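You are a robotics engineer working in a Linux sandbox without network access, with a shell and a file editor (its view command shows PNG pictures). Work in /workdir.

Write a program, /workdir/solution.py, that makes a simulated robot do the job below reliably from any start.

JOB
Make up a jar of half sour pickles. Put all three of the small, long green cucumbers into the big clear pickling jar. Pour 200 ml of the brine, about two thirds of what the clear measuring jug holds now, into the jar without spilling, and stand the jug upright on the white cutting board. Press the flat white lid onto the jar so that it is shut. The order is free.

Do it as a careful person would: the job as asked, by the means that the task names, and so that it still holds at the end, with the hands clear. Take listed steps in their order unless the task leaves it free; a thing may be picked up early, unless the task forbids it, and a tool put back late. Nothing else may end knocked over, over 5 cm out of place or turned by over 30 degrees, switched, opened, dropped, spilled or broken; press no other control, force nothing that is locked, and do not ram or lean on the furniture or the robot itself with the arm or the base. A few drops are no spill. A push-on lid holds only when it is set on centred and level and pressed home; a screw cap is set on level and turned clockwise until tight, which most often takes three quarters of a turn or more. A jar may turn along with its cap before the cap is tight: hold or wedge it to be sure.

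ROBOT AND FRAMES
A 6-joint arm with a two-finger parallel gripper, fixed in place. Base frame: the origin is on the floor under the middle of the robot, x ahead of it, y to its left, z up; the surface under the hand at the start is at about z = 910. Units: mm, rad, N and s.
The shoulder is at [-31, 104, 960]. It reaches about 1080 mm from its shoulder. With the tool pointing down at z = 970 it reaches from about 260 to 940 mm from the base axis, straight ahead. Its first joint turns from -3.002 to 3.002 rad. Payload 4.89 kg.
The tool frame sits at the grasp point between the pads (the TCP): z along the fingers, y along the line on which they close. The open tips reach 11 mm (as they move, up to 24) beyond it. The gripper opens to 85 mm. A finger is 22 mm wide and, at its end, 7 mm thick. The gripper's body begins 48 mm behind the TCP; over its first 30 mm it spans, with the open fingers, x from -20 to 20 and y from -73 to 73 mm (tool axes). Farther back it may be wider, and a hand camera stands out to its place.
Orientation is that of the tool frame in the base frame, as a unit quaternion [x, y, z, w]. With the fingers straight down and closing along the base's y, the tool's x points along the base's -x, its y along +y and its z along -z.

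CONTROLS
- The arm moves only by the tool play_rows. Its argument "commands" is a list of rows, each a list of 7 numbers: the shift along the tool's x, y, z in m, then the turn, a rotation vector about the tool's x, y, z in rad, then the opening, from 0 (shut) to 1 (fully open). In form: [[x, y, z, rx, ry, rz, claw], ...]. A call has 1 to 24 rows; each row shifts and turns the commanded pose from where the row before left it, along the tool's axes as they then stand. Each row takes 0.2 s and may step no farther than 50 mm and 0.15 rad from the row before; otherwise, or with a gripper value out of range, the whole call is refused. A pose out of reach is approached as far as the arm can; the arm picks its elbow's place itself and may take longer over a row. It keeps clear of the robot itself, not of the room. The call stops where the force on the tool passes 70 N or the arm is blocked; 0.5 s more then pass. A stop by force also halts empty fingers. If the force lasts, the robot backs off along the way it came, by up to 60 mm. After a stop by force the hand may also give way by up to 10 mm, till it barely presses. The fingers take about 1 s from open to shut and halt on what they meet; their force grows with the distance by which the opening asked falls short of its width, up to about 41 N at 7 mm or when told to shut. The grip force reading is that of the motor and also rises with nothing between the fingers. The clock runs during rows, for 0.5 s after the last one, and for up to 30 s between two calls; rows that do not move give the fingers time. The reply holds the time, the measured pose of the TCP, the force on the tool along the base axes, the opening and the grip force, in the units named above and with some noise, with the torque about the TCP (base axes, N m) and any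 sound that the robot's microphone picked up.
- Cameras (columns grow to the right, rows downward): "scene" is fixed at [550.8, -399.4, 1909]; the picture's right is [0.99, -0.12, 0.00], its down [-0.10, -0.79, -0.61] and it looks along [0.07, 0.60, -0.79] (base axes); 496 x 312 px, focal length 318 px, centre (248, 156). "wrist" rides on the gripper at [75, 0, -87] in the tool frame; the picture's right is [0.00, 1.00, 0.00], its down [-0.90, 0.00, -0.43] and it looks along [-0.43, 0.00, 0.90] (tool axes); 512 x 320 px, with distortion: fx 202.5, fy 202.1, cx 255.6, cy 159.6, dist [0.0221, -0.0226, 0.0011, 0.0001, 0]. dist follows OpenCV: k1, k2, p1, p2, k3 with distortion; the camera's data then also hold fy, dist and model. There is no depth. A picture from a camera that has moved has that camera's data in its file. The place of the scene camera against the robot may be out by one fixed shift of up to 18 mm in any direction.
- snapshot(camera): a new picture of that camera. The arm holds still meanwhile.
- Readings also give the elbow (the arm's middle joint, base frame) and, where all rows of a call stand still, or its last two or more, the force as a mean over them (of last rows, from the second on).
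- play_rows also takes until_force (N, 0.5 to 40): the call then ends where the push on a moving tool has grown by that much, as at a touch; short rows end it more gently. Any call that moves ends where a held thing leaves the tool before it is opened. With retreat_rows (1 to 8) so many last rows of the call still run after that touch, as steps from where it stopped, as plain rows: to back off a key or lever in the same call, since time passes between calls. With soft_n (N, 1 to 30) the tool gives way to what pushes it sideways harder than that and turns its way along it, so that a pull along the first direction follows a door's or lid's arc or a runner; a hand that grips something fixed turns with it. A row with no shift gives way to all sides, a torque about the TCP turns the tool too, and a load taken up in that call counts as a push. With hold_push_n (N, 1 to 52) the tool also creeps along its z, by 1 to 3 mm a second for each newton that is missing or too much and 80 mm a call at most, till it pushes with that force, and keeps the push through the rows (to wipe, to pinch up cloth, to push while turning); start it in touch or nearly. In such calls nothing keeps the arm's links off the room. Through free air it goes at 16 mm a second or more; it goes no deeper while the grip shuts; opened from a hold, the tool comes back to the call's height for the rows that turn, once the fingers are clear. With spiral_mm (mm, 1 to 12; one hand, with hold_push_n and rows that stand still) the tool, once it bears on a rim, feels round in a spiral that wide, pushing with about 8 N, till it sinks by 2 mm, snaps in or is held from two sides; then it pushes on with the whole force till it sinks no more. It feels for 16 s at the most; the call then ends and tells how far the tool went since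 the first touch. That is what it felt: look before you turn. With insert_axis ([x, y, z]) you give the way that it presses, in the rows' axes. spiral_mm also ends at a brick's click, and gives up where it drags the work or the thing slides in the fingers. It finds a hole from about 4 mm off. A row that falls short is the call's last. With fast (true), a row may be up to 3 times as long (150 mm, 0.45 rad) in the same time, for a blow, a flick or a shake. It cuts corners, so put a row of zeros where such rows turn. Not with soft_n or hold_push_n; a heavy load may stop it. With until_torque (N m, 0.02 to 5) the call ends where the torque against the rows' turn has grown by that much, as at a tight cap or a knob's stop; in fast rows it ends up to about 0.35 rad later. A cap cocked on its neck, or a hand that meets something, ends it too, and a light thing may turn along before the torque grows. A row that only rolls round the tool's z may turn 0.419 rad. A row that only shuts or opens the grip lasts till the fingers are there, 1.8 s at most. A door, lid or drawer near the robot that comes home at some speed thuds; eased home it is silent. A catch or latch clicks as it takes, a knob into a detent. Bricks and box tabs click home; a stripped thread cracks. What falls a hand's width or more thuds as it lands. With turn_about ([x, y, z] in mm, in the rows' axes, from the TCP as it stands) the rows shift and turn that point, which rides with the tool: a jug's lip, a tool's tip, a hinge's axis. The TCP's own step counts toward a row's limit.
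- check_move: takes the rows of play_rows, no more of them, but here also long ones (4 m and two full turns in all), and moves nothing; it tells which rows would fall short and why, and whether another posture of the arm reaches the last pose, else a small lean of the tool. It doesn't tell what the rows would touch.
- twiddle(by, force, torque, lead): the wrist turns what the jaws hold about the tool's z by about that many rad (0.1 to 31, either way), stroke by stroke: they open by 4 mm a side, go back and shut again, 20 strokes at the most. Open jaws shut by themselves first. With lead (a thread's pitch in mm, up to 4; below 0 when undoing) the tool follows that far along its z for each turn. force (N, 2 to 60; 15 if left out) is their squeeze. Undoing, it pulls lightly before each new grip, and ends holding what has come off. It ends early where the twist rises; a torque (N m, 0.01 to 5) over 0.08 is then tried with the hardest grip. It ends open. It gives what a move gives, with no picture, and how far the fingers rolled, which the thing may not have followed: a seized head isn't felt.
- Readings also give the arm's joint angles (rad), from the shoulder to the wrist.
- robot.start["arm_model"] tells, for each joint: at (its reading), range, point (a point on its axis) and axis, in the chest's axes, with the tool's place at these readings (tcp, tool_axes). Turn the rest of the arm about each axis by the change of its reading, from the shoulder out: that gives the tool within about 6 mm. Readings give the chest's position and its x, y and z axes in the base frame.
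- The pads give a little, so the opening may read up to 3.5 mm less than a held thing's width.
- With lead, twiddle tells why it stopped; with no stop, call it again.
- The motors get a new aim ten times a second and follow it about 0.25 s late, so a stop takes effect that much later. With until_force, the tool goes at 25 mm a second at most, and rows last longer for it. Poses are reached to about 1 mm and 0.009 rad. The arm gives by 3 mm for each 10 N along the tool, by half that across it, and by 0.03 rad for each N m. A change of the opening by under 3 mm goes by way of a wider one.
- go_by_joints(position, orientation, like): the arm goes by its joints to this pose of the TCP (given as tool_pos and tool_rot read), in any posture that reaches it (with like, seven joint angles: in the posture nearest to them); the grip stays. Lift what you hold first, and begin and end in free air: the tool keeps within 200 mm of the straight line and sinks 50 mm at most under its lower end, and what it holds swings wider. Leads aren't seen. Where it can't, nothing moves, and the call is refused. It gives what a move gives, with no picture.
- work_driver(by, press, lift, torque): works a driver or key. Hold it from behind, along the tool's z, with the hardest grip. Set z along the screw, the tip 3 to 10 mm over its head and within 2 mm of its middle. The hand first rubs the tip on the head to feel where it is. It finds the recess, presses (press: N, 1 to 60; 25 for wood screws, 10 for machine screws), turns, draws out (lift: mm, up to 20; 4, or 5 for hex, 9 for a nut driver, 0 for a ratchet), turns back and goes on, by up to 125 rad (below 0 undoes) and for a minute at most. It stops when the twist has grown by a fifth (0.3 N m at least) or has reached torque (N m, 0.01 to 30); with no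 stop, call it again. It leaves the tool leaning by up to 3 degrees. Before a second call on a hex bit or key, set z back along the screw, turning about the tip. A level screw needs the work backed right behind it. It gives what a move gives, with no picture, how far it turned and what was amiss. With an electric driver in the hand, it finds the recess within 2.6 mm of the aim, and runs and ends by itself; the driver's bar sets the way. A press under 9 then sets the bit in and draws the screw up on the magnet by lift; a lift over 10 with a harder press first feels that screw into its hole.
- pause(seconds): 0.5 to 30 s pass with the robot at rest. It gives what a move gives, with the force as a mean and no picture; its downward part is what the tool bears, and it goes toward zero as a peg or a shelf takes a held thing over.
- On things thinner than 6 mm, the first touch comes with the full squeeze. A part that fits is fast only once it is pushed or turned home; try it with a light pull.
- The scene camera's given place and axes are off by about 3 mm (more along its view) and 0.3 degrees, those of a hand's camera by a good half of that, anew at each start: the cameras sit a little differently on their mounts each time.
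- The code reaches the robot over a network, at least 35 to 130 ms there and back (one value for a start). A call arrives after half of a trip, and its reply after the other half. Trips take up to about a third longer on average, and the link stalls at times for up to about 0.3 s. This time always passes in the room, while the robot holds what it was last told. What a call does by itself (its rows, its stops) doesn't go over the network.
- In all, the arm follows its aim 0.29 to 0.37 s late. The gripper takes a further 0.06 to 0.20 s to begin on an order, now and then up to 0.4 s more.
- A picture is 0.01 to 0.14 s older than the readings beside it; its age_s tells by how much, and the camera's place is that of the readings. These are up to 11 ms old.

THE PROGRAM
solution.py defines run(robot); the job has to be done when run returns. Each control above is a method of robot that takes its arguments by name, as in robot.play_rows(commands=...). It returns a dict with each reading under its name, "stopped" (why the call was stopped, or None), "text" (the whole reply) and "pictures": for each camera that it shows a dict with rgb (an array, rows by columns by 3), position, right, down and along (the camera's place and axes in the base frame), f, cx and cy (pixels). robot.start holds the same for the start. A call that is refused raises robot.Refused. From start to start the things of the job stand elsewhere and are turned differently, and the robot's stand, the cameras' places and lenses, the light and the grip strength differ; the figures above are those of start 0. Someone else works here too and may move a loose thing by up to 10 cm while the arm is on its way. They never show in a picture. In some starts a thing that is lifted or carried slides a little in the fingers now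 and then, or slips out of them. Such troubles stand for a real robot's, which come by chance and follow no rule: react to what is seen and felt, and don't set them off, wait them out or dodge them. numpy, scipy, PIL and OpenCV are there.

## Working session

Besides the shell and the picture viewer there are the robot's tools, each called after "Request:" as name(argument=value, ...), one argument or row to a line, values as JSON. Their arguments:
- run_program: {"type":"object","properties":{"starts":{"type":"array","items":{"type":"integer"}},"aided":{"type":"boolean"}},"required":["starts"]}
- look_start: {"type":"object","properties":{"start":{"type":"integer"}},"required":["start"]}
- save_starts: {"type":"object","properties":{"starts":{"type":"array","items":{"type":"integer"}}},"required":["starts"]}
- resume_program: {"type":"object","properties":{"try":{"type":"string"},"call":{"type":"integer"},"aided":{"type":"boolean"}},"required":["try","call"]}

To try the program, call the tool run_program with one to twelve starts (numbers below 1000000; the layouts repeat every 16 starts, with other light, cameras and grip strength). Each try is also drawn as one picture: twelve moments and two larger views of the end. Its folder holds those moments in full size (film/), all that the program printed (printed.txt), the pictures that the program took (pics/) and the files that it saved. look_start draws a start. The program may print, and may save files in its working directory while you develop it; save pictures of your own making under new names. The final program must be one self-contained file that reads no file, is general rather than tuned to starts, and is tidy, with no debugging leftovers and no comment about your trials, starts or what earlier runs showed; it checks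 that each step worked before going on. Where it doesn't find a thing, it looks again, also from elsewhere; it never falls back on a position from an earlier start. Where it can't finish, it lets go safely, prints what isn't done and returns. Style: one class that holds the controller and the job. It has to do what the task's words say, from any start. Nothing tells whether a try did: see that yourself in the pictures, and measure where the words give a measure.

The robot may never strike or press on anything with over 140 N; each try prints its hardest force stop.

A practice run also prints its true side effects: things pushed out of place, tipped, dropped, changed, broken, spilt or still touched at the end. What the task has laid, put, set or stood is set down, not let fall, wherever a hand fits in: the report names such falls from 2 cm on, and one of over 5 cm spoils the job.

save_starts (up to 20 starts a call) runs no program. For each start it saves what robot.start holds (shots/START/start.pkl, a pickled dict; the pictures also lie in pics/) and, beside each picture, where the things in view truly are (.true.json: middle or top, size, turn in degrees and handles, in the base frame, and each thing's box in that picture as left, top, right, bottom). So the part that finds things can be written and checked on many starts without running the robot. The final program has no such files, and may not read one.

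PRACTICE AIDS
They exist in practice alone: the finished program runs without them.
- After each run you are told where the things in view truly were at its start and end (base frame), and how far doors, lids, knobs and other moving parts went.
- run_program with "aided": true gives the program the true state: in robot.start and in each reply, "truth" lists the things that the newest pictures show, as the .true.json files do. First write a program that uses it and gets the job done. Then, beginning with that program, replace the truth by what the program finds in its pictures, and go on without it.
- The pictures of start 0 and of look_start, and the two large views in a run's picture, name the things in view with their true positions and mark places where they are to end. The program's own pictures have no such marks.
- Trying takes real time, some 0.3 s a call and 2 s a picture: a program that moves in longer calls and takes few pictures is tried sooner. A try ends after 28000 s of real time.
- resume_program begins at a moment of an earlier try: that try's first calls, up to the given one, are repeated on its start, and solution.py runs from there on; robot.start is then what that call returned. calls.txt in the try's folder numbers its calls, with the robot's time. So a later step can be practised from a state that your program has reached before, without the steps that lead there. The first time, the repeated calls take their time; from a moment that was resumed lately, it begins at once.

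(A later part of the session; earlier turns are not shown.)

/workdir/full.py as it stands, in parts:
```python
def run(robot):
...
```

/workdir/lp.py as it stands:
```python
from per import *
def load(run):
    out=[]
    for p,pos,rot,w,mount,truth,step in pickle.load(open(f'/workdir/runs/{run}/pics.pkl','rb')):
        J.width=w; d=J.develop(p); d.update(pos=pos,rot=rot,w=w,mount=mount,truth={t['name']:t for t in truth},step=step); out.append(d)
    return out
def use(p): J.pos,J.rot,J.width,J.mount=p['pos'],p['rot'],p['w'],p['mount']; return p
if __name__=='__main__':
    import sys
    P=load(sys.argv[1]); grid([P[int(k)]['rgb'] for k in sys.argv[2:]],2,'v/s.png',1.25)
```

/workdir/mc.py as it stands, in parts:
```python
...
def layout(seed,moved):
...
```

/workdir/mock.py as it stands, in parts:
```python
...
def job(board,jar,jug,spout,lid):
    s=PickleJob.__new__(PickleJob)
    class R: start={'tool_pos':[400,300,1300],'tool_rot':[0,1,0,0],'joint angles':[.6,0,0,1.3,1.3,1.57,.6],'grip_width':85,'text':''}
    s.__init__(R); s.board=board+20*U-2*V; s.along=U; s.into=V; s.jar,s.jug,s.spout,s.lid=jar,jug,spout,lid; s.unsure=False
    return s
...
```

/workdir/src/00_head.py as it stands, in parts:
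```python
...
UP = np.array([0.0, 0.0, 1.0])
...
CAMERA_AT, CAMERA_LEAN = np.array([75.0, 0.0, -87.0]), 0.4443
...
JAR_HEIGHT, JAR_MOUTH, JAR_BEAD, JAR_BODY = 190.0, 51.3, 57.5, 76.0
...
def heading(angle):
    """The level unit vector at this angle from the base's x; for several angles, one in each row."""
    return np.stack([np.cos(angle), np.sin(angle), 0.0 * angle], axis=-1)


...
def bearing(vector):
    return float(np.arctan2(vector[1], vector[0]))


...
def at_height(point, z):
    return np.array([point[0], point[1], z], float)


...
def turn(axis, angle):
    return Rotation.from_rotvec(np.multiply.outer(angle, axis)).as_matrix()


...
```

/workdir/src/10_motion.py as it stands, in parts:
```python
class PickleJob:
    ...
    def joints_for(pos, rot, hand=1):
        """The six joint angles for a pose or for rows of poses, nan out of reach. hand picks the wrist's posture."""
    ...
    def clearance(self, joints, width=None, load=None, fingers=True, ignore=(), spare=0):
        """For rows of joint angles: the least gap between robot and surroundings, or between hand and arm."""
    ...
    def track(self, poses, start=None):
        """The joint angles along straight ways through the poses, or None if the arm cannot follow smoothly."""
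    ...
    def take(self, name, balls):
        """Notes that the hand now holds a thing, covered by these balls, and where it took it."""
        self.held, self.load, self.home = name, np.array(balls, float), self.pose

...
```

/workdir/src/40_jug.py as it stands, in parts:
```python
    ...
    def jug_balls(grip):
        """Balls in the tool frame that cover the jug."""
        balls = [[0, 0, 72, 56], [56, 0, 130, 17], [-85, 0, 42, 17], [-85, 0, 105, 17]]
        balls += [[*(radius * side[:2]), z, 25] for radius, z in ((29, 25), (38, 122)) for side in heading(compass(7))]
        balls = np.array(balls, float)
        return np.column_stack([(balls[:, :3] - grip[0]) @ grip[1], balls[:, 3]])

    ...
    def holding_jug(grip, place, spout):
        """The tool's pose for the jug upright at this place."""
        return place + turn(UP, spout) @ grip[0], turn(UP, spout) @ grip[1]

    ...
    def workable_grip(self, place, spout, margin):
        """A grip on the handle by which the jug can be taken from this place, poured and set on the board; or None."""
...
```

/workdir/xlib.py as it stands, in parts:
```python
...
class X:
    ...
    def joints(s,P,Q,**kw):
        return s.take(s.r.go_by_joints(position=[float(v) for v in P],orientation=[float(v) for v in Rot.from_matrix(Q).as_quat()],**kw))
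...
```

```bash
cd /workdir && cat src/50_lid.py src/60_job.py tail.py; cat mc.py mock.py t13.py
```

```text
    # ------------------------------------------------------------------ the lid

    def find_edge(self):
        """The point of the counter's front edge before the lid."""
        pictures = []
        for _ in range(3):
            near = self.spot_on_counter((self.lid - self.board) @ self.along, FRONT + 40)
            pictures.append(self.look_at(near, 260, pictures))
            edge, plain = self.spot_edge(pictures[-1], near)
            if plain > 0.35:
                return edge
        raise RuntimeError("the counter's edge is not to be seen")

    def slide_lid(self, edge):
        """Pushes the lid with both fingers to where it can be taken at the counter's edge, or else nearer to there."""
        choices = []
        for slant, side in itertools.product(compass(20), (1, -1)):
            way = turn(UP, slant) @ -self.into
            length = ((self.lid - edge) @ self.into - 15) / max(np.cos(slant), 1e-3)
            goal, cost = self.lid + length * way, abs(slant)
            if not (0 < length < 600 and self.lid_grip(goal)):
                goal = self.lid + 80 * way
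                cost = 2 + apart(goal, self.spot_on_counter(540, FRONT + 100)) / 100
            rot = tool_axes(-UP, side * np.cross(UP, way))
            behind = self.lid - 80 * way + 19 * UP, rot
            poses = [shifted(behind, 70 * UP), behind, (goal - 62.8 * way + 19 * UP, rot)]
            swept = self.gaps(np.linspace(self.lid, goal, 12)[1:] + 65 * UP, LID_RADIUS, ignore=("lid",)).min()
            if swept > -12 and (goal - edge) @ self.into > 14 and self.room_along(poses, width=70, ignore=("lid",)) > 2:
                choices.append((cost + 0.05 * np.linalg.norm(self.joints_for(*poses[0]) - self.joints), way, poses))
        if not choices:
            raise RuntimeError("there is no room to push the lid")
        _, way, (above, behind, end) = min(choices, key=lambda choice: choice[0])
        self.set_width(70)
        self.travel(self.joints_for(*above))
        if apart(self.spot_lid([self.picture()], self.lid, 120)[0][1], self.lid) < 6:
            self.move(shifted(behind, 25 * UP), exact=True)
            if not self.move(behind, stride=5, touch=3):
                self.move(end, stride=5, touch=6)
                self.lid = at_height(self.pos + 62.8 * way, self.lid[2])
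            self.shift(-8 * way)
            self.shift(70 * UP)

    @staticmethod
    def lid_balls(middle):
        """Balls in the tool frame that cover a lid held between the fingers."""
        return [[*(middle + 50 * np.array([np.cos(angle), 0, np.sin(angle)])), 14] for angle in compass(10)]

    def hooking(self, side, middle, normal, ahead, above):
        """The tool's pose for the lid leaning down to the jar's far side, its far end so much ahead and above."""
        forward = unit(np.array([0, 0, 1]) - normal * normal[2])
        lid_axes = np.column_stack([forward, np.cross(normal, forward), normal])
        rot = turn(UP, side) @ turn(np.array([0, 1, 0]), HOOK_LEAN) @ lid_axes.T
        far = middle + JAR_BEAD * forward + (LID_HEIGHT / 2 - LID_PLATE + 2) * normal
        return self.jar + (JAR_HEIGHT + above) * UP + (JAR_BEAD + ahead) * heading(side) - rot @ far, rot

    def hooking_side(self, middle, normal):
        """The angle along which to bring the lid onto the jar and the wrist's posture for it, by a level way if any."""
        choices = []
        for side in sorted(compass(30), key=lambda side: abs(wrap(side - bearing(self.jar) + 0.1))):
            poses = [self.hooking(side, middle, normal, *step) for step in ((-70, 130), (25, 25), (25, 0), (-80, 0))]
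            for hand in (1, -1):
                along = self.track(poses, self.joints_for(*poses[0], hand))
                if along is None or np.abs(np.sin(along[:, 4])).min() < 0.3:
                    continue
                if self.clearance(along, ignore=("jar",)).min() > 20:
                    if self.level_way(self.pose, self.joints, poses[0], 25, hand):
                        return side, hand
                    choices.append((side, hand))
        if not choices:
            raise RuntimeError("there is no way to the jar with the lid")
        return choices[0]

    def bring_lid_to_edge(self):
        """Slides the lid till enough of it juts out over the counter's edge. Returns the poses that take it there."""
        for _ in range(5):
            edge = self.find_edge()
            self.find_lid()
            if (self.lid - edge) @ self.into < 21 and (poses := self.lid_grip(self.lid)):
                return poses
            self.slide_lid(edge)
        raise RuntimeError("the lid does not come to the counter's edge")

    def lid_grip(self, lid):
        """The poses, from beyond the counter's edge, that pinch the lid at this place and lift it; or None."""
        for slant, up in itertools.product((0.35, 0.2, 0.0, -0.2, -0.35, 0.5), (1, -1)):
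            way = turn(UP, slant) @ self.into
            rot = tool_axes(way, up * UP)
            place = at_height(lid, COUNTER_Z + LID_HEIGHT / 2) - rot @ LID_PINCHED
            poses = [(place + shift, rot) for shift in (-60 * way, 0, 12 * UP, 60 * UP + 30 * self.into)]
            poses.append((place + 150 * UP + 80 * self.into, turn(np.cross(UP, way), HOOK_LEAN) @ rot))
            if self.room_along(poses, width=36, fingers=False, ignore=("lid",)) > 3:
                return poses
        return None

    def fetch_lid(self):
        """Pinches the lid where it juts out over the edge, and lifts it. Returns its upward normal in the hand."""
        self.find_lid()
        facing = 1
        if self.lid_lifted:
            facing = 1 if self.touch_lid() > -4 else -1
            self.shift(70 * UP)
        before, pose, *lift = self.bring_lid_to_edge()
        self.set_width(36)
        self.travel(self.joints_for(*before))
        self.move(shifted(pose, -40 * pose[1][:, 2]), exact=True)
        if self.move(pose, stride=5, touch=3) and np.linalg.norm(self.pos - pose[0]) > 3:
            raise RuntimeError("the fingers met something on their way to the lid")
        self.set_width(0)
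        if not 9 < self.width < 15:
            raise RuntimeError("the fingers missed the lid")
        self.take("lid", self.lid_balls(LID_PINCHED))
        self.lid_lifted, self.snapped = True, False
        self.follow(lift, stride=10, swing=0.08)
        return facing * pose[1][2]

    def hook_lid(self, side, middle, normal):
        """Lowers the lid's far side beyond the jar's rim and draws it back. Tells whether it caught on the rim."""
        for ahead in (12, 19, 26):
            self.move(self.hooking(side, middle, normal, ahead, 18), exact=True, stride=10)
            if self.move(self.hooking(side, middle, normal, ahead, -16), stride=2, touch=2):
                self.shift(1.5 * UP)
                if self.shift((ahead + 10) * (HOOK_LEAN * UP - heading(side)), stride=1, touch=2):
                    return True
            self.shift(20 * UP)
        return False

    def set_lid_on(self, upward):
        """Brings the lid to the jar, hooks it over the rim and lets it down."""
        middle, normal = LID_PINCHED, upward
        for _ in range(4):
            (side, hand), aimed_at = self.hooking_side(middle, normal), self.jar
            self.carry(self.hooking(side, middle, normal, -70, 130), hand)
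            picture = self.picture()
            middle, normal = self.spot_held_lid(picture, upward)
            if not self.sees_jar(picture):
                raise RuntimeError("the jar is not plainly seen")
            if apart(self.jar, aimed_at) < 15:
                break
        self.move(self.hooking(side, middle, normal, 12, 40), exact=True, stride=15, swing=0.06)
        if not self.hook_lid(side, *self.spot_held_lid(self.picture(), upward)) or not self.holding():
            self.shift(50 * UP)
            raise RuntimeError("the lid did not catch on the jar's rim")
        self.release(18)
        self.lid = self.jar + (JAR_HEIGHT + LID_PLATE - LID_HEIGHT) * UP
        self.shift(-42 * heading(side), stride=3)
        self.shift(-38 * heading(side) + 10 * UP)
        self.shift(110 * UP)

    def fingertips_at(self, point, way=None):
        """The pose of the shut fingers, as upright as the reach allows, with their tips at a point."""
        for lean, swing in itertools.product((0.0, 0.2, 0.4, 0.6), (0, -0.5, 0.5, -1, 1)):
            side = heading(bearing(point) + swing)
            z = side * np.sin(lean) - UP * np.cos(lean)
            for y in [np.cross(UP, side)] if way is None else [way, -way]:
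                pose = point - SHUT_TIPS * z + 11 * np.sin(lean) * UP, tool_axes(z, y)
                poses = [shifted(pose, 70 * UP), shifted(pose, -12 * UP)]
                if self.room_along(poses, width=0, fingers=False, ignore=("jar", "lid")) > 20:
                    return pose
        raise RuntimeError("the lid is out of reach")

    def touch_lid(self):
        """Lowers the shut fingertips onto the lid's middle. Returns how much higher it is than was thought."""
        pose = self.fingertips_at(self.lid + LID_HEIGHT * UP)
        self.set_width(0)
        self.travel(self.joints_for(*shifted(pose, 70 * UP)))
        if apart(self.spot_lid([self.picture()], self.lid, 120)[0][1], self.lid) > 10:
            raise RuntimeError("the lid is no longer where it was")
        self.move(shifted(pose, 20 * UP), exact=True)
        self.move(shifted(pose, -11 * UP), stride=1.5, touch=2.5)
        return self.pos[2] - pose[0][2]

    def centre_lid(self):
        """Nudges a lid that lies askew on the jar to the middle, where it drops over the rim."""
        way = heading(bearing(self.jar - self.lid))
        self.set_width(0)
        pose = self.fingertips_at(self.jar + (JAR_HEIGHT - 14) * UP - way * (LID_RADIUS + 7), way)
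        outside = shifted(pose, -(way + 0.4 * UP) * min(apart(self.jar, self.lid) + 15, 70))
        self.travel(self.joints_for(*shifted(outside, 90 * UP)))
        self.move(shifted(outside, 50 * UP), exact=True)
        if not self.move(outside, stride=4, touch=2):
            self.move(shifted(pose, 2 * way), stride=1.5, touch=2.5)
            self.shift(-10 * way)
        self.shift(90 * UP, stride=15)

    def press_lid(self):
        """Presses on the lid's middle, unless it lies too high to be level. Tells whether it is now shut."""
        height, touching = self.touch_lid(), self.pose
        for force in (25, 40):
            if abs(height) < 3 and not self.snapped:
                self.note(self.robot.play_rows(commands=[[0.0] * 7] * 10, hold_push_n=force,
                                               insert_axis=(-self.rot[2]).tolist()))
                self.follow([shifted(touching, 25 * UP)], stride=8)
                self.move(shifted(touching, 3 * UP), stride=8)
        self.shift(70 * UP, stride=15)
        return self.snapped or (-3.5 < height < -1.4 and apart(self.lid, self.jar) < LID_PLAY)

    def lid_on_jar(self):
        """Looks at the top of the jar, and tells whether the lid lies there."""
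        self.set_width(OPENING)
        top, pictures = self.jar + (JAR_HEIGHT + LID_PLATE - LID_HEIGHT) * UP, []
        for _ in range(2):
            pictures.append(self.look_at(top + LID_HEIGHT * UP, 240, pictures))
            score, place = self.spot_lid(pictures[-1:], top, 130)[0]
            if self.plain(score, LID_SEEN, apart(place, top)):
                self.lid = place
                return True
        return False

    def close_jar(self):
        if not (self.lid_lifted and self.lid_on_jar()):
            self.find_jar()
            self.set_lid_on(self.fetch_lid())
        for nudges in range(5):
            if not self.lid_on_jar():
                raise RuntimeError("the lid is not on the jar")
            if (apart(self.lid, self.jar) < LID_PLAY or nudges > 1) and self.press_lid():
                return
            self.centre_lid()
        raise RuntimeError("the lid does not snap shut")

    # ------------------------------------------------------------------ the job

    def tell(self, trouble):
        print(f"Trouble at {self.reply['time']:.0f} s: {trouble}")

    def let_go(self):
        """Puts back what the hand holds, or else sets it down where it is, and draws the hand away."""
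        self.weigh(1.5)
        if self.holding():
            try:
                self.carry(shifted(self.home, 45 * UP))
            except RuntimeError as trouble:
                self.tell(trouble)
            self.follow([(at_height(self.pos, self.home[0][2] - 5), self.rot)], stride=4, touch=4)
        self.release(max(self.width, min(self.width + 20, 50)))
        for away in (-70 * self.rot[:, 2], 70 * UP):
            along = self.track([self.pose, shifted(self.pose, away)], self.joints)
            if along is not None and np.diff(self.clearance(along[[0, -1]])) > 0:
                self.follow([shifted(self.pose, away)], stride=8, touch=6)
                break

    def attempt(self, step, tries):
        """Does a step; after a trouble it lets go and begins the step again. Tells whether it was done."""
        for _ in range(tries):
            try:
                step()
                return True
            except Exception as trouble:
                self.tell(trouble)
            try:
                self.let_go()
            except Exception as trouble:
                self.tell(trouble)
        return False

    def run(self):
        steps = [("finding the things", self.get_bearings, 2),
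                 ("putting the cucumbers into the jar", self.put_in_cucumbers, 8),
                 ("pouring the brine and standing the jug on the board", self.pour_and_stand_jug, 4),
                 ("pressing the lid onto the jar", self.close_jar, 6),
                 ("seeing that the jug still stands on the board", self.pour_and_stand_jug, 2)]
        for k, (_, step, tries) in enumerate(steps):
            if not self.attempt(step, tries):
                print("Not done: " + "; ".join(name for name, _, _ in steps[k:]))
                return
        print(f"{self.inside} cucumbers and about {self.poured:.0f} ml of brine went into the jar, and it is shut.")
        if self.inside < CUCUMBERS:
            print(f"Not done: {CUCUMBERS - self.inside} of the cucumbers could not be found.")


def run(robot):
    PickleJob(robot).run()
"""Kinematic stand-in: runs the real job code on random layouts with ideal eyes."""
from per import *
import sys,time,inspect
class Kin(PickleJob):
    def __init__(s,W):
        class R:
            start={'tool_pos':[219.9,319.6,1310.9],'tool_rot':[0,1,0,0],'joint angles':[0.723,-0.274,0,1.358,1.084,1.571,0.721],'grip_width':85,'text':'','time':0,'finger_force':0}
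        super().__init__(R); s.W=W; s.log=[]; s.robot=s; s.joints=s.joints_for(s.pos,s.rot); s.left=300.; s.worst=99; s.ups=0
    def play_rows(s,**k): s.snapped=True; return None
    def note(s,r):
        if r is not None: super().note(r)
    def tell(s,t):
        s.log.append(str(t))
        if not isinstance(t,RuntimeError):
            import traceback; traceback.print_exc()
    def follow(s,poses,stride=40,swing=.12,touch=None):
        who=[f.function for f in inspect.stack(0)[1:4]]
        al=s.track([s.pose,*poses],s.joints)
        if al is None:
            if 'travel' in who: 
                pl,ax=subdivide([s.pose,*poses],3,0.01); q=s.joints
                for p,a in zip(pl,ax):
                    c=np.nan_to_num(np.array([s.joints_for(p,a,h) for h in (1,-1)]),nan=99); q=c[np.abs(c-q).max(1).argmin()]
                al=[q]
            else: s.log.append('NOTRACK '+'/'.join(who)); al=[s.joints_for(*poses[-1])]
        if s.held=='jug' and 'carry' in who and len(poses)>3 and s.width<6: s.ups=max(s.ups,max(p[0][2] for p in poses)-s.home[0][2])
        s.pos,s.rot=poses[-1]; s.joints=al[-1]
        if 'slide_lid' in who and touch==6: s.W['lid']=at_height(s.pos+62.8*unit(s.pos-s._b),COUNTER_Z)
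        if 'slide_lid' in who and touch==3: s._b=s.pos
        if 'pour' in who:
            tilt=np.degrees(np.arccos(np.clip((s.rot@s._up)[2],-1,1))); s.left=min(s.left,np.clip(300-(tilt-56)*17,0,300))
        if 'touch_lid' in who and touch: s.pos=s.pos+10.5*UP
        return 'hook_lid' in who and bool(touch) or ('touch_lid' in who and bool(touch))
    def set_width(s,w):
        who=[f.function for f in inspect.stack(0)[1:3]]; s.claw=w/85; s.width=w; s.reply['finger_force']=0
        if w==0 and 'lift_jug' in who: s.width=10 if s.rot[2,2]>-0.7 else 5.5; s.reply['finger_force']=30; s._up=s.rot[2]
        if w==0 and 'fetch_lid' in who: s.width=12; s.reply['finger_force']=30
        if w==34: s.width=30; s.reply['finger_force']=12
    def take(s,name,balls):
        super().take(name,balls)
        if name=='cucumber': s.W['cuc']=[c for c in s.W['cuc'] if apart(c[0],s.pos)>25]
    def set_jug_down(s,grip,place,spout,back):
        super().set_jug_down(grip,place,spout,back); s.W['jug'],s.W['spout']=place,spout
    def set_lid_on(s,u): super().set_lid_on(u); s.W['lid']=s.lid
    def better_place(s): s.log.append('restage'); return super().better_place()
    def weigh(s,t): return 1.5+s.left*NEWTON_PER_ML
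    def picture(s): return {'position':s.pos+s.rot@CAMERA_AT}
    def calibrate(s,*a): pass
    def place_board(s,p): s.board=s.W['board']; s.along=heading(np.radians(-44)); s.into=np.cross(UP,s.along); return True
    def spot_jar(s,*a): return [(1,s.W['jar'])]
    def spot_jug(s,*a): return [(1,s.W['jug'],s.W['spout'])]
    def spot_lid(s,p,near,r): return [(float(abs(near[2]-s.W['lid'][2])<50),s.W['lid'])]
    def spot_cucumbers(s,p,near,reach): return [c for c in s.W['cuc'] if apart(c[0],near)<reach]
    def spot_edge(s,p,near): return at_height(near+s.into*(FRONT-(near-s.board)@s.into),COUNTER_Z),1
    def spot_held_lid(s,p,n): return LID_PINCHED,n
def layout(seed,moved):
    r=np.random.default_rng(seed); b=np.array([r.choice([430,466,501,536]),r.choice([593,629,664]),910.])+20*U-2*V-0*UP
    b=at_height(b,910); P=lambda u,v:b+u*U+v*V
    while True:
        jar=np.array([r.uniform(295,410),r.uniform(-165,60)]); jug=np.array([r.uniform(325,735),r.uniform(-160,90)]); lid=np.array([540.,-337]); sp=r.uniform(-np.pi,np.pi)
        if np.linalg.norm(jar-jug)<180: continue
        if moved:
            k=r.integers(3); d=heading(r.uniform(0,7))[:2]*r.uniform(40,100); x=[jar,jug,lid][k]; x+=d
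        h=P(*jug)-96*heading(sp); hu=np.array([(h-b)@U,(h-b)@V])
        if np.linalg.norm(jar-jug)>150 and apart(h,P(*jar))>100 and max(jar[1]+76,jug[1]+60,hu[1]+10)<175 and (jar[0]>280 or jar[1]<-225) and (jug[0]>265 or jug[1]<-210) and max(jug[0]+70,hu[0])<870 and min(np.linalg.norm(lid-jar),np.linalg.norm(lid-jug))>145 and lid[1]>-385: break
    cs=[]
    while len(cs)<3:
        c=P(r.uniform(-150,140),r.uniform(-105,85))+25*UP
        if all(apart(c,o[0])>105 for o in cs): cs.append((c,r.uniform(-3,3)))
    return dict(board=at_height(b,920),jar=P(*jar),jug=P(*jug),spout=sp,lid=P(*lid),cuc=cs),f"b{b[:2].round()} jar{jar.round()} jug{jug.round()} sp{sp:.2f} lid{lid.round()}"
def one(seed):
    import io,contextlib
    W,txt=layout(seed,seed%2); s=Kin(W); t=time.time(); o=io.StringIO()
    with contextlib.redirect_stdout(o): s.run()
    ok='Not done' not in o.getvalue()
    return seed,ok,round(time.time()-t),round(s.ups),s.log,txt
if __name__=='__main__':
    from multiprocessing import Pool
    seeds=eval(sys.argv[1]); R=[]
    with Pool(2) as p:
        for r in p.imap_unordered(one,seeds):
            R.append(r)
            if not r[1] or set(r[4])-{'restage'} or r[4].count('restage')>1: print(r[0],r[1],r[2],'s',{k:r[4].count(k) for k in r[4]},r[5],flush=True)
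    print('ok',sum(r[1] for r in R),'of',len(R),'restaged',sum('restage' in r[4] for r in R),'rim carry heights',sorted(r[3] for r in R if r[3]),'time',np.percentile([r[2] for r in R],[50,100]))
"""Offline check of the plans on given or random layouts."""
from per import *
import sys,time
def job(board,jar,jug,spout,lid):
    s=PickleJob.__new__(PickleJob)
    class R: start={'tool_pos':[400,300,1300],'tool_rot':[0,1,0,0],'joint angles':[.6,0,0,1.3,1.3,1.57,.6],'grip_width':85,'text':''}
    s.__init__(R); s.board=board+20*U-2*V; s.along=U; s.into=V; s.jar,s.jug,s.spout,s.lid=jar,jug,spout,lid; s.unsure=False
    return s
if __name__=='__main__':
  for k,d in D.items():
    t=d['t0']; s=job(t['board'],t['jar'],t['jug'],t['spout'],t['lid']); t0=time.time()
    g=s.workable_grip(s.jug,s.spout)
    print(k,None if g is None else (g[1][:,2].round(2),g[1][2,0].round(2)),round(time.time()-t0,1),end=' ')
    s.drop_pose()
    cs=[(np.array(c['centre']),np.radians(c['yaw'])) for c in t['cuc']]
    for i,c in enumerate(cs):
        s.cucumbers=cs[:i]+cs[i+1:]; r,p=s.cucumber_grip(*c); print((round(r),float(p[1][2,0].round(2))),end=' ')
    print(flush=True)
from mock import *
s=job(np.array([536.,593,920]),np.array([725.5,186.8,910]),np.array([804.6,320.1,910]),-2.06,np.array([693.,-42,910]))
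grip=s.workable_grip(s.jug,s.spout,12); print(grip[0],grip[1].round(2))
s.pos,s.rot=s.holding_jug(grip,s.jug+45*UP,s.spout); s.joints=s.joints_for(*s.pose); s.width=10; s.take('jug',s.jug_balls(grip)); print(s.joints.round(2))
rim=s.jar+JAR_HEIGHT*UP
for side, aside, nod, lean in itertools.product(compass(18), (-0.4, 0, 0.4), (0, 0.25), (0.75, 0.9)):
    eye = rim + 300 * (UP * np.cos(lean) - heading(side) * np.sin(lean))
    rot = turn(UP, side + aside - bearing(grip[1][:, 2])) @ grip[1]
    rot = turn(heading(side + aside + np.pi / 2), nod) @ rot
    sight = (rim - eye) @ rot @ turn(np.array([0, 1, 0]), -CAMERA_LEAN)
    pose = eye - rot @ CAMERA_AT, rot
    q = s.joints_for(*pose)
    if -0.05 < sight[0] / sight[2] < 0.5 and np.isfinite(q).all() and s.clearance(q)[0]>25:
        print(round(side,2),aside,nod,lean,round(sight[0]/sight[2],2),q.round(2),s.clearance(q).round(),round(np.linalg.norm(q-s.joints)+3*nod+lean,2),bool(s.level_way(s.pose,s.joints,pose,25)))
```

```bash
cd /workdir && export OMP_NUM_THREADS=1 OPENBLAS_NUM_THREADS=1; cat per.py | head -30; cat mk.sh mkfinal.sh; time python3 t13.py
```

```text
import numpy as np, cv2, glob, warnings
from data import *
warnings.simplefilter('ignore')
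ns={}
exec(''.join(open(f).read() for f in sorted(glob.glob('/workdir/src/*.py'))),ns)
globals().update({k:v for k,v in ns.items() if not k.startswith('__')})
J=PickleJob.__new__(PickleJob); J.width=85; J.load=np.zeros((0,4)); J.claw=1; J.mount=np.zeros(6)
def dev(p):
    y=np.array(p['right']); z=np.array(p['along'])*np.cos(CAMERA_LEAN)-np.array(p['down'])*np.sin(CAMERA_LEAN)
    J.rot=tool_axes(z,y); J.pos=p['position']-J.rot@CAMERA_AT
    return J.develop(p)
for d in D.values():
    for k in ('over','jug','jar','board','lid'): d[k]=[dev(p) for p in d[k]]
def show(a,lo,hi): return np.nan_to_num(np.clip((a-lo)/(hi-lo),0,1)*255,nan=128).astype(np.uint8)
M=pickle.load(open('/workdir/mounts.pkl','rb'))
def topc(c,P,half,res,A=np.array([1.,0,0]),B=np.array([0,1.,0])):
    a,b=np.meshgrid(np.arange(-half,half+1e-6,res),np.arange(half,-half-1e-6,-res))
    return cv2.remap(c['rgb'],*J.project(c,P+a[...,None]*A+b[...,None]*B),cv2.INTER_CUBIC)
#!/bin/bash
cat src/*.py dev_base.py "$@" > solution.py; python3 -m py_compile solution.py
#!/bin/bash
cat src/*.py tail.py > solution.py; python3 -m py_compile solution.py; awk 'length>120{print FILENAME": "FNR" "length}' src/*.py
[-96.          -9.00447102 104.34965534] [[-0.   -1.    0.  ]
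 [-0.43  0.    0.9 ]
 [-0.9   0.   -0.43]]
[0.54 0.9  1.02 2.74 2.45 0.63]
-1.4 0.4 0.25 0.9 0.49 [0.5  0.74 0.4  1.22 2.44 1.46] [31.] 3.49 False
-1.05 0 0.25 0.9 0.44 [0.52 0.47 0.83 1.3  2.44 1.57] [29.] 3.43 False
-1.05 0.4 0.25 0.9 0.49 [0.52 0.39 1.06 1.89 2.35 0.98] [35.] 2.7 False
-0.7 -0.4 0.25 0.9 0.49 [0.5  0.25 1.13 1.35 2.44 1.61] [27.] 3.48 False
-0.7 0 0.25 0.9 0.44 [0.49 0.19 1.32 1.92 2.36 1.01] [34.] 2.84 False
-0.7 0.4 0.25 0.9 0.49 [0.46 0.16 1.42 2.28 2.13 0.55] [64.] 2.66 False
-0.35 -0.4 0.25 0.9 0.49 [0.41 0.01 1.52 1.98 2.35 0.97] [35.] 2.97 False
-0.35 0 0.25 0.9 0.44 [ 0.37 -0.02  1.61  2.32  2.1   0.51] [69.] 2.88 False
-0.35 0.4 0.25 0.9 0.49 [ 0.32 -0.05  1.66  2.47  1.77  0.17] [74.] 3.09 False
0.0 -0.4 0.25 0.9 0.49 [ 0.21 -0.15  1.73  2.36  2.02  0.42] [75.] 3.09 False
0.0 0 0.25 0.9 0.44 [ 0.14 -0.17  1.77  2.46  1.68  0.09] [95.] 3.33 False
0.0 0.4 0.25 0.9 0.49 [ 0.07 -0.2   1.79  2.43  1.32 -0.22] [74.] 3.67 False
0.35 -0.4 0.25 0.9 0.49 [-0.06 -0.21  1.8   2.46  1.56 -0.01] [95.] 3.52 False
0.35 0 0.25 0.9 0.44 [-0.14 -0.23  1.81  2.39  1.2  -0.33] [95.] 3.88 False
0.35 0.4 0.25 0.9 0.49 [-0.2  -0.24  1.77  2.14  0.9  -0.73] [74.] 4.29 False
0.7 -0.4 0.25 0.9 0.49 [-0.29 -0.16  1.74  2.37  1.13 -0.41] [95.] 3.95 False
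0.7 0 0.25 0.9 0.44 [-0.34 -0.16  1.7   2.08  0.85 -0.83] [95.] 4.38 False
0.7 0.4 0.25 0.9 0.49 [-0.36 -0.13  1.57  1.58  0.71 -1.39] [74.] 4.91 False
1.05 -0.4 0.25 0.9 0.49 [-0.39 -0.    1.55  2.09  0.85 -0.83] [96.] 4.31 False
1.05 0 0.25 0.9 0.44 [-0.41  0.03  1.42  1.59  0.71 -1.4 ] [96.] 4.86 False
1.05 0.4 0.25 0.9 0.49 [-0.41  0.13  1.2   1.01  0.75 -2.  ] [74.] 5.43 False
1.4 -0.4 0.25 0.9 0.49 [-0.4   0.22  1.22  1.65  0.72 -1.31] [95.] 4.7 False
1.4 0 0.25 0.9 0.44 [-0.4   0.32  0.97  1.04  0.73 -1.91] [94.] 5.33 False
1.4 0.4 0.25 0.9 0.49 [-0.38  0.48  0.66  0.54  0.89 -2.39] [74.] 5.84 True
1.75 -0.4 0.25 0.9 0.49 [-0.36  0.54  0.67  1.07  0.71 -1.77] [92.] 5.2 True
real	0m14.294s
user	0m13.396s
sys	0m0.825s
```

```bash
cd /workdir && export OMP_NUM_THREADS=1 OPENBLAS_NUM_THREADS=1; cat > t14.py <<'E'
from mock import *
s=job(np.array([536.,593,920]),np.array([725.5,186.8,910]),np.array([804.6,320.1,910]),-2.06,np.array([693.,-42,910]))
grip=s.workable_grip(s.jug,s.spout,12)
s.pos,s.rot=s.holding_jug(grip,s.jug+45*UP,s.spout); s.joints=s.joints_for(*s.pose); s.width=10; s.take('jug',s.jug_balls(grip)); print(s.joints.round(2), s.pos, s.clearance(s.joints))
rim=s.jar+JAR_HEIGHT*UP
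for side,aside,nod,lean in [(-0.7,0.4,0.25,0.9),(0,0,.25,.9),(0.7,0,.25,.9)]:
    eye = rim + 300 * (UP * np.cos(lean) - heading(side) * np.sin(lean))
    rot = turn(UP, side + aside - bearing(grip[1][:, 2])) @ grip[1]
    rot = turn(heading(side + aside + np.pi / 2), nod) @ rot
    pose = eye - rot @ CAMERA_AT, rot
    print(pose[0].round())
    top=max(pose[0][2],s.pos[2])
    for extra in (0,50,100,150):
        way=[s.pose,(at_height(s.pos,top+extra),s.rot),(at_height(pose[0],top+extra),rot),pose]
        al=s.track(way,s.joints)
        print(extra,None if al is None else s.clearance(al).round())
E
python3 t14.py
```

```text
[0.54 0.9  1.02 2.74 2.45 0.63] [ 841.76430616  409.07131474 1059.34965534] [18.53086067]
[ 655.  304. 1288.]
0 [19. 20. 20. 20. 20. 20. 20. 12.  9. 24. 29. 34. 40. 46. 52. 58. 64. 64.]
50 None
100 None
150 None
[ 605.  187. 1288.]
0 [19. 20. 20. 20. 20. 20. 20. 12.  9. 28. 36. 45. 54. 65. 70. 75. 74. 76.
 83. 95. 95.]
50 None
100 None
150 None
[ 634.  109. 1288.]
0 [19. 20. 20. 20. 20. 20. 20. 12.  9. 34. 51. 66. 75. 79. 78. 78. 77. 77.
 77. 80. 87. 95. 95.]
50 None
100 None
150 None
```

```bash
cd /workdir && export OMP_NUM_THREADS=1 OPENBLAS_NUM_THREADS=1; cat > lw_collect.py <<'E'
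from mc import *
import copy,pickle
KEYS='board along into jar jug spout lid held load width cucumbers unsure'.split()
class Rec(Kin):
    def level_way(s,start,joints,goal,tries,hand=1,**how):
        r=super().level_way(start,joints,goal,tries,hand,**how)
        s.calls.append(({k:copy.deepcopy(getattr(s,k)) for k in KEYS},(start,joints,goal,hand,how),inspect.stack(0)[1].function,r is not None))
        return r
def one2(seed):
    import io,contextlib
    W,txt=layout(seed,seed%2); s=Rec(W); s.calls=[]
    with contextlib.redirect_stdout(io.StringIO()): s.run()
    return s.calls[:40]
if __name__=='__main__':
    from multiprocessing import Pool
    with Pool(2) as p: R=sum(p.map(one2,range(30),1),[])
    pickle.dump(R,open('lw_calls.pkl','wb'))
    from collections import Counter
    print(Counter((r[2],r[3]) for r in R))
E
time python3 lw_collect.py
```

```text
Counter({('carry', True): 130, ('can_bring', True): 92, ('pouring_side', True): 74, ('<genexpr>', True): 28, ('hooking_side', True): 28, ('<genexpr>', False): 5, ('can_bring', False): 3, ('pouring_side', False): 2})
real	2m7.618s
user	4m4.495s
sys	0m1.291s
```

```bash
cd /workdir && cat ev.py; python3 ev.py 032 | tail -30; ls runs/032_start17; grep -n -i "moved" runs/032_start17/log.txt | head
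```

```text
import pickle,sys,glob,numpy as np,re
for d in sorted(glob.glob(f'runs/{sys.argv[1]}_start*'),key=lambda s:int(s.split('start')[1])):
    try: P=pickle.load(open(d+'/pics.pkl','rb'))
    except Exception as e: print(d,e); continue
    last={}; ev=[]; cu=[]
    for k,(p,pos,rot,w,mount,truth,step) in enumerate(P):
        for t in truth:
            if 'centre' not in t: continue
            n=t['name']; c=np.array(t['centre'])
            if n in('pickling jar','measuring jug','jar lid','cutting board'):
                if n in last and np.linalg.norm(c-last[n])>6 and c[2]<{'pickling jar':2000,'measuring jug':985,'jar lid':930,'cutting board':2000}[n] and np.linalg.norm(c[:2]-pos[:2])>0: ev.append(f"p{k}:{n.split()[-1]}{np.linalg.norm(c-last[n]):.0f}")
                last[n]=c
            if n=='pickling cucumber' and 925<c[2]<940 and np.linalg.norm(c[:2]-last.get('pickling jar',c*0)[:2])>80:
                if not any(np.linalg.norm(c-x)<6 for x in cu):
                    cu.append(c)
                    if len(cu)>3: ev.append(f"p{k}:cuc{min(np.linalg.norm(c-x) for x in cu[:3]):.0f}")
    L=open(d+'/log.txt').read()
    shut=[t for P_ in P[::-1] for t in P_[5] if t['name']=='jar lid'][:1]
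    print(d[5:],'snap' if 'heard: snap' in L else 'NOSNAP','thuds',L.count('heard: thud'),'restage',L.count('better_place'),ev,re.findall(r'Trouble at (\d+)',L))
032_start3 snap thuds 0 restage 0 ['p29:lid79'] []
032_start9 snap thuds 0 restage 0 ['p29:lid81'] []
032_start17 snap thuds 0 restage 1 ['p22:jug9', 'p31:lid78', 'p34:lid14'] []
032_start22 NOSNAP thuds 0 restage 1 ['p22:jug105', 'p24:jug8'] ['305', '385', '447', '511']
032_start27 snap thuds 0 restage 0 ['p30:lid78'] []
032_start31 snap thuds 0 restage 0 ['p29:lid78'] []
032_start43 snap thuds 0 restage 0 ['p30:lid78'] []
032_start48 snap thuds 0 restage 0 ['p29:lid81'] []
calls.txt
film
film.png
log.txt
pics
pics.pkl
printed.txt
solution.py
```

```bash
cd /workdir && python3 - <<'E'
import pickle,numpy as np
P=pickle.load(open('runs/032_start17/pics.pkl','rb'))
for k,(p,pos,rot,w,mount,truth,step) in enumerate(P):
    if k>=27:
        print(k,step,np.round(pos),round(w),[(t['name'],t.get('centre')) for t in truth if t['name'] in('jar lid',)])
E
tail -60 runs/032_start17/log.txt | cut -c1-200
```

```text
27 fetch_lid [ 560.   47. 1063.] 85 [('jar lid', [587.0, -7.0, 916.0])]
28 fetch_lid [ 522.    7. 1068.] 85 [('jar lid', [587.0, -7.0, 916.0])]
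29 fetch_lid [ 558.   43. 1063.] 85 [('jar lid', [587.0, -7.0, 916.0])]
30 slide_lid [644.  51. 999.] 70 [('jar lid', [587.0, -7.0, 916.0])]
31 fetch_lid [ 580.    8. 1071.] 70 [('jar lid', [532.0, -63.0, 916.0])]
32 fetch_lid [ 561.  -14. 1062.] 85 [('jar lid', [532.0, -63.0, 916.0])]
33 slide_lid [588.  -5. 999.] 70 [('jar lid', [532.0, -63.0, 916.0])]
34 fetch_lid [ 583.    8. 1070.] 70 [('jar lid', [522.0, -73.0, 916.0])]
35 fetch_lid [ 549.  -23. 1061.] 85 [('jar lid', [522.0, -73.0, 916.0])]
36 set_lid_on [ 506.  322. 1253.] 12 [('jar lid', [559.0, 346.0, 1238.0])]
37 set_lid_on [ 582.  353. 1163.] 12 [('jar lid', [636.0, 377.0, 1150.0])]
38  [ 598.  323. 1246.] 85 [('jar lid', [626.0, 373.0, 1099.0])]
39 touch_lid [ 626.  374. 1198.] 0 [('jar lid', [626.0, 373.0, 1099.0])]
40  [ 374.  640. 1205.] 85 [('jar lid', [626.0, 373.0, 1097.0])]
    395.9 weigh 2.97 ((8,), [-0.07, 0.03, 0.01], 9.8, 36.5, 107)
    400.1 weigh 2.96 ((1.5,), [-0.02, 0.07, -0.02], 9.8, 37.0, 156)
    420.7 weigh 2.73 ((20,), [-0.02, 0.06, -0.02], 9.8, 37.0, 156)
    424.1 weigh 2.81 ((1.5,), [-0.03, 0.01, 0.01], 9.8, 36.9, 180)
    444.7 weigh 2.62 ((20,), [-0.02, 0.02, -0.01], 9.8, 36.9, 180)
    448.2 weigh 2.56 ((1.5,), [-0.03, 0.0, 0.0], 9.8, 37.0, 192)
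    468.8 weigh 2.58 ((20,), [0.0, 0.06, 0.0], 9.8, 36.7, 192)
 476.7 pour  
    476.7 standing_place [[423.1, 608.3, 920.0], 2.79] 
       486.8 carry  
       * 491.2 [510.4, 567.3, 1028.5] [-0.6, -0.3, -1.9] [-0.08, -0.1, -0.01] 9.8 36.1 ['stopped in row 19: the force on the tool changed by as much as was ask']
    497.0 set_jug_down  
 497.0 stand_jug  
 pic 25 jar[626,373,1005]y48t0jug[437,605,992]y-20t0
 506.5 spot_jug [[0.84, [423.2, 610.8, 920.0], 2.8], [0.05, [384.6, 753.0, 920.0], 2.41], [0.02, [347.2, 628.4, 920.0], 2.91]] 
 pic 26 jar[626,373,1005]y48t0jug[437,605,992]y-20t0
 511.2 spot_jar [[0.67, [625.0, 374.0, 910.0]], [0.04, [707.0, 284.4, 910.0]], [-0.03, [608.1, 404.9, 910.0]]] 
    pic 27 jar[626,373,1005]y48t0jug[437,605,992]y-20t0lid[587,-7,916]y-45t0
    516.8 spot_lid [[0.49, [586.2, -6.0, 910.0]], [0.07, [621.8, 5.8, 910.0]], [0.03, [558.1, -18.0, 910.0]]] 
    pic 28 jar[626,373,1005]y48t0jug[437,605,992]y-20t0lid[587,-7,916]y-45t0
    519.6 spot_edge [[519.5, -73.9, 910.0], 0.82] 
    pic 29 jar[626,373,1005]y48t0jug[437,605,992]y-20t0lid[587,-7,916]y-45t0
    522.3 spot_lid [[0.49, [586.5, -6.1, 910.0]], [0.49, [586.5, -6.1, 910.0]], [0.07, [621.5, 5.9, 910.0]]] 
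       pic 30 jar[626,373,1005]y48t0jug[437,605,992]y-20t0lid[587,-7,916]y-45t0
       529.9 spot_lid [[0.44, [586.1, -5.4, 910.0]], [0.09, [605.3, 12.0, 910.0]], [0.08, [602.8, -0.5, 910.0]]] 
    542.0 slide_lid  
    pic 31 jar[626,373,1005]y48t0jug[437,605,992]y-20t0lid[532,-63,916]y-45t0
    544.8 spot_edge [[511.0, -83.7, 910.0], 0.47] 
    pic 32 jar[626,373,1005]y48t0jug[437,605,992]y-20t0lid[532,-63,916]y-45t0
    549.9 spot_lid [[0.48, [532.3, -61.1, 910.0]], [0.48, [532.2, -61.1, 910.0]], [0.04, [547.0, -87.7, 910.0]]] 
       pic 33 jar[626,373,1005]y48t0jug[437,605,992]y-20t0lid[532,-63,916]y-45t0
       555.8 spot_lid [[0.41, [531.6, -61.1, 910.0]], [0.04, [573.9, -59.4, 910.0]], [0.04, [557.7, -39.2, 910.0]]] 
    565.4 slide_lid  
    pic 34 jar[626,373,1005]y48t0jug[437,605,992]y-20t0lid[522,-73,916]y-45t0
    568.1 spot_edge [[511.6, -82.9, 910.0], 0.38] 
    pic 35 jar[626,373,1005]y48t0jug[437,605,992]y-20t0lid[522,-73,916]y-45t0
    573.2 spot_lid [[0.49, [521.6, -71.1, 910.0]], [0.04, [533.0, -94.9, 910.0]], [0.04, [549.2, -57.0, 910.0]]] 
 594.3 fetch_lid [0.0, 1.0, 0.0] 
    594.3 hooking_side [0.42, 1] 
    606.3 carry  
    pic 36 jar[626,373,1005]y48t0jug[437,605,992]y-20t0lid[559,346,1238]y-86t14
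    607.5 spot_held_lid [[0.6, -2.1, 61.4], [-0.01, 1.0, 0.03]] 
    607.5 spot_jar [[0.85, [625.2, 373.1, 910.0]], [0.29, [640.6, 484.1, 910.0]], [0.25, [520.9, 405.6, 910.0]]] 
    pic 37 jar[626,373,1005]y48t0jug[437,605,992]y-20t0lid[636,377,1150]y-86t13
    612.6 spot_held_lid [[-0.7, -1.6, 61.3], [-0.01, 1.0, 0.03]] 
       * 619.6 [581.0, 354.7, 1119.4] [0.5, -0.4, -0.1] [0.03, -0.03, -0.01] 11.5 36.7 ['stopped in row 14: the force on the tool changed by as much as was ask']
       * 624.1 [570.9, 349.5, 1122.9] [0.8, -0.4, -0.5] [0.01, -0.02, -0.01] 11.5 36.6 ['stopped in row 15: the force on the tool changed by as much as was ask']
    624.1 hook_lid True 
 633.2 set_lid_on  
 pic 38 jar[626,373,1005]y48t0jug[437,605,992]y-20t0lid[626,373,1099]y-84t0
 641.6 spot_lid [[0.43, [626.0, 373.6, 1093.0]], [0.07, [667.8, 372.2, 1093.0]], [0.05, [642.9, 344.6, 1093.0]]] 
       pic 39 jar[626,373,1005]y48t0jug[437,605,992]y-20t0lid[626,373,1099]y-84t0
       651.5 spot_lid [[0.35, [625.4, 374.5, 1093.0]], [0.35, [625.3, 374.5, 1093.0]], [0.11, [617.8, 354.1, 1093.0]]] 
       * 657.7 [626.0, 374.3, 1128.5] [1.0, -0.5, 0.5] [0.0, 0.0, -0.02] 0.0 26.0 ['stopped in row 16: the force on the tool changed by as much as was ask']
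    657.7 touch_lid -0.5 
    * 660.5 [625.7, 373.6, 1126.8] [-1.7, -0.3, 25.2] [0.0, 0.07, 0.02] 0.0 26.5 ['heard: snap']
 665.0 press_lid True [625.9, 373.5, 1202.4]
 pic 40 jar[626,373,1005]y48t0jug[437,605,992]y-20t0lid[626,373,1097]y-84t0
 673.9 spot_jug [[0.84, [423.0, 611.1, 920.0], 2.78], [0.03, [346.9, 629.8, 920.0], 2.9], [0.01, [300.2, 536.6, 920.0], 1.97]] 
3 cucumbers and about 196 ml of brine went into the jar, and it is shut.
```

```bash
cd /workdir && grep -n "spot_board\|spot_edge" runs/032_start*/log.txt runs/028_start*/log.txt | cut -c1-160; python3 lp.py 032_start17 28 31 34 35
```

```text
runs/032_start17/log.txt:4:    11.1 spot_board [[442.4, 611.8, 920.0], 2.37, 0.34] 
runs/032_start17/log.txt:11:    45.6 spot_board [[444.2, 615.5, 920.0], 2.37, 0.35] 
runs/032_start17/log.txt:101:    519.6 spot_edge [[519.5, -73.9, 910.0], 0.82] 
runs/032_start17/log.txt:108:    544.8 spot_edge [[511.0, -83.7, 910.0], 0.47] 
runs/032_start17/log.txt:115:    568.1 spot_edge [[511.6, -82.9, 910.0], 0.38] 
runs/032_start22/log.txt:4:    12.9 spot_board [[549.4, 578.6, 920.0], 2.36, 0.38] 
runs/032_start22/log.txt:11:    47.4 spot_board [[548.5, 580.9, 920.0], 2.36, 0.37] 
runs/032_start27/log.txt:4:    10.9 spot_board [[444.5, 614.2, 920.0], 2.36, 0.38] 
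runs/032_start27/log.txt:11:    45.3 spot_board [[445.1, 615.4, 920.0], 2.36, 0.38] 
runs/032_start27/log.txt:92:    470.7 spot_edge [[522.5, -73.5, 910.0], 0.84] 
runs/032_start27/log.txt:99:    493.8 spot_edge [[522.1, -73.8, 910.0], 0.44] 
runs/032_start3/log.txt:4:    10.8 spot_board [[548.6, 646.1, 920.0], 2.36, 0.35] 
runs/032_start3/log.txt:11:    44.5 spot_board [[548.5, 648.7, 920.0], 2.36, 0.36] 
runs/032_start3/log.txt:90:    453.5 spot_edge [[626.4, -39.4, 910.0], 1.07] 
runs/032_start3/log.txt:97:    476.3 spot_edge [[626.7, -39.7, 910.0], 0.83] 
runs/032_start31/log.txt:4:    11.4 spot_board [[478.0, 579.4, 920.0], 2.36, 0.37] 
runs/032_start31/log.txt:11:    45.3 spot_board [[480.2, 579.9, 920.0], 2.36, 0.42] 
runs/032_start31/log.txt:88:    439.2 spot_edge [[556.3, -109.8, 910.0], 0.86] 
runs/032_start31/log.txt:95:    461.9 spot_edge [[555.5, -109.8, 910.0], 0.45] 
runs/032_start43/log.txt:4:    13.5 spot_board [[441.8, 614.0, 920.0], 2.37, 0.38] 
runs/032_start43/log.txt:11:    47.0 spot_board [[443.8, 614.4, 920.0], 2.36, 0.39] 
runs/032_start43/log.txt:90:    443.3 spot_edge [[520.8, -75.2, 910.0], 0.91] 
runs/032_start43/log.txt:97:    466.2 spot_edge [[522.4, -75.4, 910.0], 0.49] 
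runs/032_start48/log.txt:4:    13.7 spot_board [[480.2, 578.1, 920.0], 2.37, 0.42] 
runs/032_start48/log.txt:11:    49.0 spot_board [[478.7, 579.1, 920.0], 2.36, 0.44] 
runs/032_start48/log.txt:89:    484.6 spot_edge [[554.8, -110.5, 910.0], 0.8] 
runs/032_start48/log.txt:96:    508.6 spot_edge [[555.3, -110.9, 910.0], 0.57] 
runs/032_start9/log.txt:4:    11.1 spot_board [[478.8, 577.8, 920.0], 2.37, 0.34] 
runs/032_start9/log.txt:11:    45.6 spot_board [[479.2, 578.9, 920.0], 2.36, 0.4] 
runs/032_start9/log.txt:87:    452.9 spot_edge [[556.3, -110.6, 910.0], 0.83] 
runs/032_start9/log.txt:94:    477.2 spot_edge [[554.6, -111.7, 910.0], 0.71] 
runs/028_start41/log.txt:4:    12.3 spot_board [[478.2, 574.9, 920.0], 2.36, 0.32] 
runs/028_start41/log.txt:11:    45.7 spot_board [[479.5, 578.3, 920.0], 2.36, 0.32] 
runs/028_start41/log.txt:86:    423.4 spot_edge [[557.6, -109.4, 910.0], 0.91] 
runs/028_start42/log.txt:4:    12.1 spot_board [[552.1, 647.8, 920.0], 2.36, 0.34] 
runs/028_start42/log.txt:11:    46.4 spot_board [[550.2, 649.7, 920.0], 2.36, 0.35] 
runs/028_start42/log.txt:97:    523.2 spot_edge [[626.4, -38.3, 910.0], 1.29] 
runs/028_start43/log.txt:4:    13.5 spot_board [[441.7, 613.7, 920.0], 2.37, 0.38] 
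runs/028_start43/log.txt:11:    47.0 spot_board [[444.1, 614.2, 920.0], 2.36, 0.38] 
runs/028_start43/log.txt:88:    455.2 spot_edge [[520.8, -75.3, 910.0], 0.95] 
runs/028_start43/log.txt:117:    564.0 spot_edge [[521.2, -74.3, 910.0], 0.21] 
runs/028_start43/log.txt:119:    566.7 spot_edge [[520.1, -75.3, 910.0], 0.15] 
runs/028_start43/log.txt:121:    569.9 spot_edge [[520.5, -75.0, 910.0], 0.16] 
runs/028_start43/log.txt:138:    613.6 spot_edge [[546.8, -48.2, 910.0], 0.15] 
runs/028_start43/log.txt:140:    616.3 spot_edge [[519.4, -76.0, 910.0], 0.18] 
runs/028_start43/log.txt:142:    619.5 spot_edge [[520.5, -75.0, 910.0], 0.19] 
runs/028_start43/log.txt:159:    664.3 spot_edge [[547.2, -47.9, 910.0], 0.14] 
runs/028_start43/log.txt:161:    667.1 spot_edge [[519.5, -76.1, 910.0], 0.16] 
runs/028_start43/log.txt:163:    670.2 spot_edge [[520.5, -75.0, 910.0], 0.24] 
runs/028_start43/log.txt:180:    713.7 spot_edge [[536.5, -58.4, 910.0], 0.17] 
runs/028_start43/log.txt:182:    716.5 spot_edge [[518.9, -76.3, 910.0], 0.2] 
runs/028_start43/log.txt:184:    719.6 spot_edge [[519.6, -75.5, 910.0], 0.17] 
runs/028_start43/log.txt:201:    763.1 spot_edge [[538.9, -55.9, 910.0], 0.19] 
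runs/028_start43/log.txt:203:    765.9 spot_edge [[517.9, -77.3, 910.0], 0.18] 
runs/028_start43/log.txt:205:    769.0 spot_edge [[520.3, -74.8, 910.0], 0.28] 
runs/028_start44/log.txt:4:    11.6 spot_board [[442.1, 616.2, 920.0], 2.36, 0.35] 
runs/028_start44/log.txt:11:    46.5 spot_board [[445.3, 614.9, 920.0], 2.36, 0.37] 
runs/028_start44/log.txt:88:    473.6 spot_edge [[522.3, -74.1, 910.0], 0.94] 
runs/028_start45/log.txt:4:    11.0 spot_board [[513.1, 614.9, 920.0], 2.36, 0.41] 
runs/028_start45/log.txt:11:    45.7 spot_board [[513.7, 614.8, 920.0], 2.36, 0.41] 
runs/028_start45/log.txt:87:    466.0 spot_edge [[589.7, -73.8, 910.0], 1.23] 
runs/028_start46/log.txt:4:    10.5 spot_board [[550.6, 579.0, 920.0], 2.36, 0.34] 
runs/028_start46/log.txt:11:    44.4 spot_board [[549.0, 578.9, 920.0], 2.36, 0.36] 
runs/028_start46/log.txt:96:    484.4 spot_edge [[625.0, -109.9, 910.0], 1.23] 
runs/028_start47/log.txt:4:    13.4 spot_board [[477.7, 578.5, 920.0], 2.36, 0.38] 
runs/028_start47/log.txt:11:    47.8 spot_board [[478.8, 578.5, 920.0], 2.36, 0.38] 
runs/028_start47/log.txt:86:    434.8 spot_edge [[556.7, -109.4, 910.0], 1.11] 
runs/028_start48/log.txt:4:    13.7 spot_board [[480.2, 578.2, 920.0], 2.37, 0.42] 
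runs/028_start48/log.txt:11:    48.9 spot_board [[478.6, 579.0, 920.0], 2.36, 0.44] 
runs/028_start48/log.txt:85:    443.4 spot_edge [[555.5, -109.6, 910.0], 1.08] 
runs/028_start49/log.txt:4:    12.0 spot_board [[445.9, 614.0, 920.0], 2.36, 0.38] 
runs/028_start49/log.txt:11:    46.5 spot_board [[444.6, 613.5, 920.0], 2.37, 0.37] 
runs/028_start49/log.txt:98:    517.5 spot_edge [[519.7, -75.6, 910.0], 1.01] 
runs/028_start50/log.txt:4:    10.6 spot_board [[443.8, 613.6, 920.0], 2.36, 0.38] 
runs/028_start50/log.txt:11:    44.3 spot_board [[443.5, 613.6, 920.0], 2.36, 0.39] 
runs/028_start50/log.txt:85:    436.9 spot_edge [[520.9, -74.9, 910.0], 1.09] 
runs/028_start51/log.txt:4:    12.4 spot_board [[549.7, 645.8, 920.0], 2.36, 0.3] 
runs/028_start51/log.txt:11:    47.0 spot_board [[549.2, 648.2, 920.0], 2.36, 0.34] 
runs/028_start51/log.txt:88:    445.7 spot_edge [[626.8, -40.3, 910.0], 1.21] 
runs/028_start52/log.txt:4:    11.3 spot_board [[476.6, 647.6, 920.0], 2.36, 0.34] 
runs/028_start52/log.txt:11:    46.7 spot_board [[479.1, 650.8, 920.0], 2.36, 0.35] 
runs/028_start52/log.txt:108:    564.3 spot_edge [[556.1, -38.4, 910.0], 1.1] 
```

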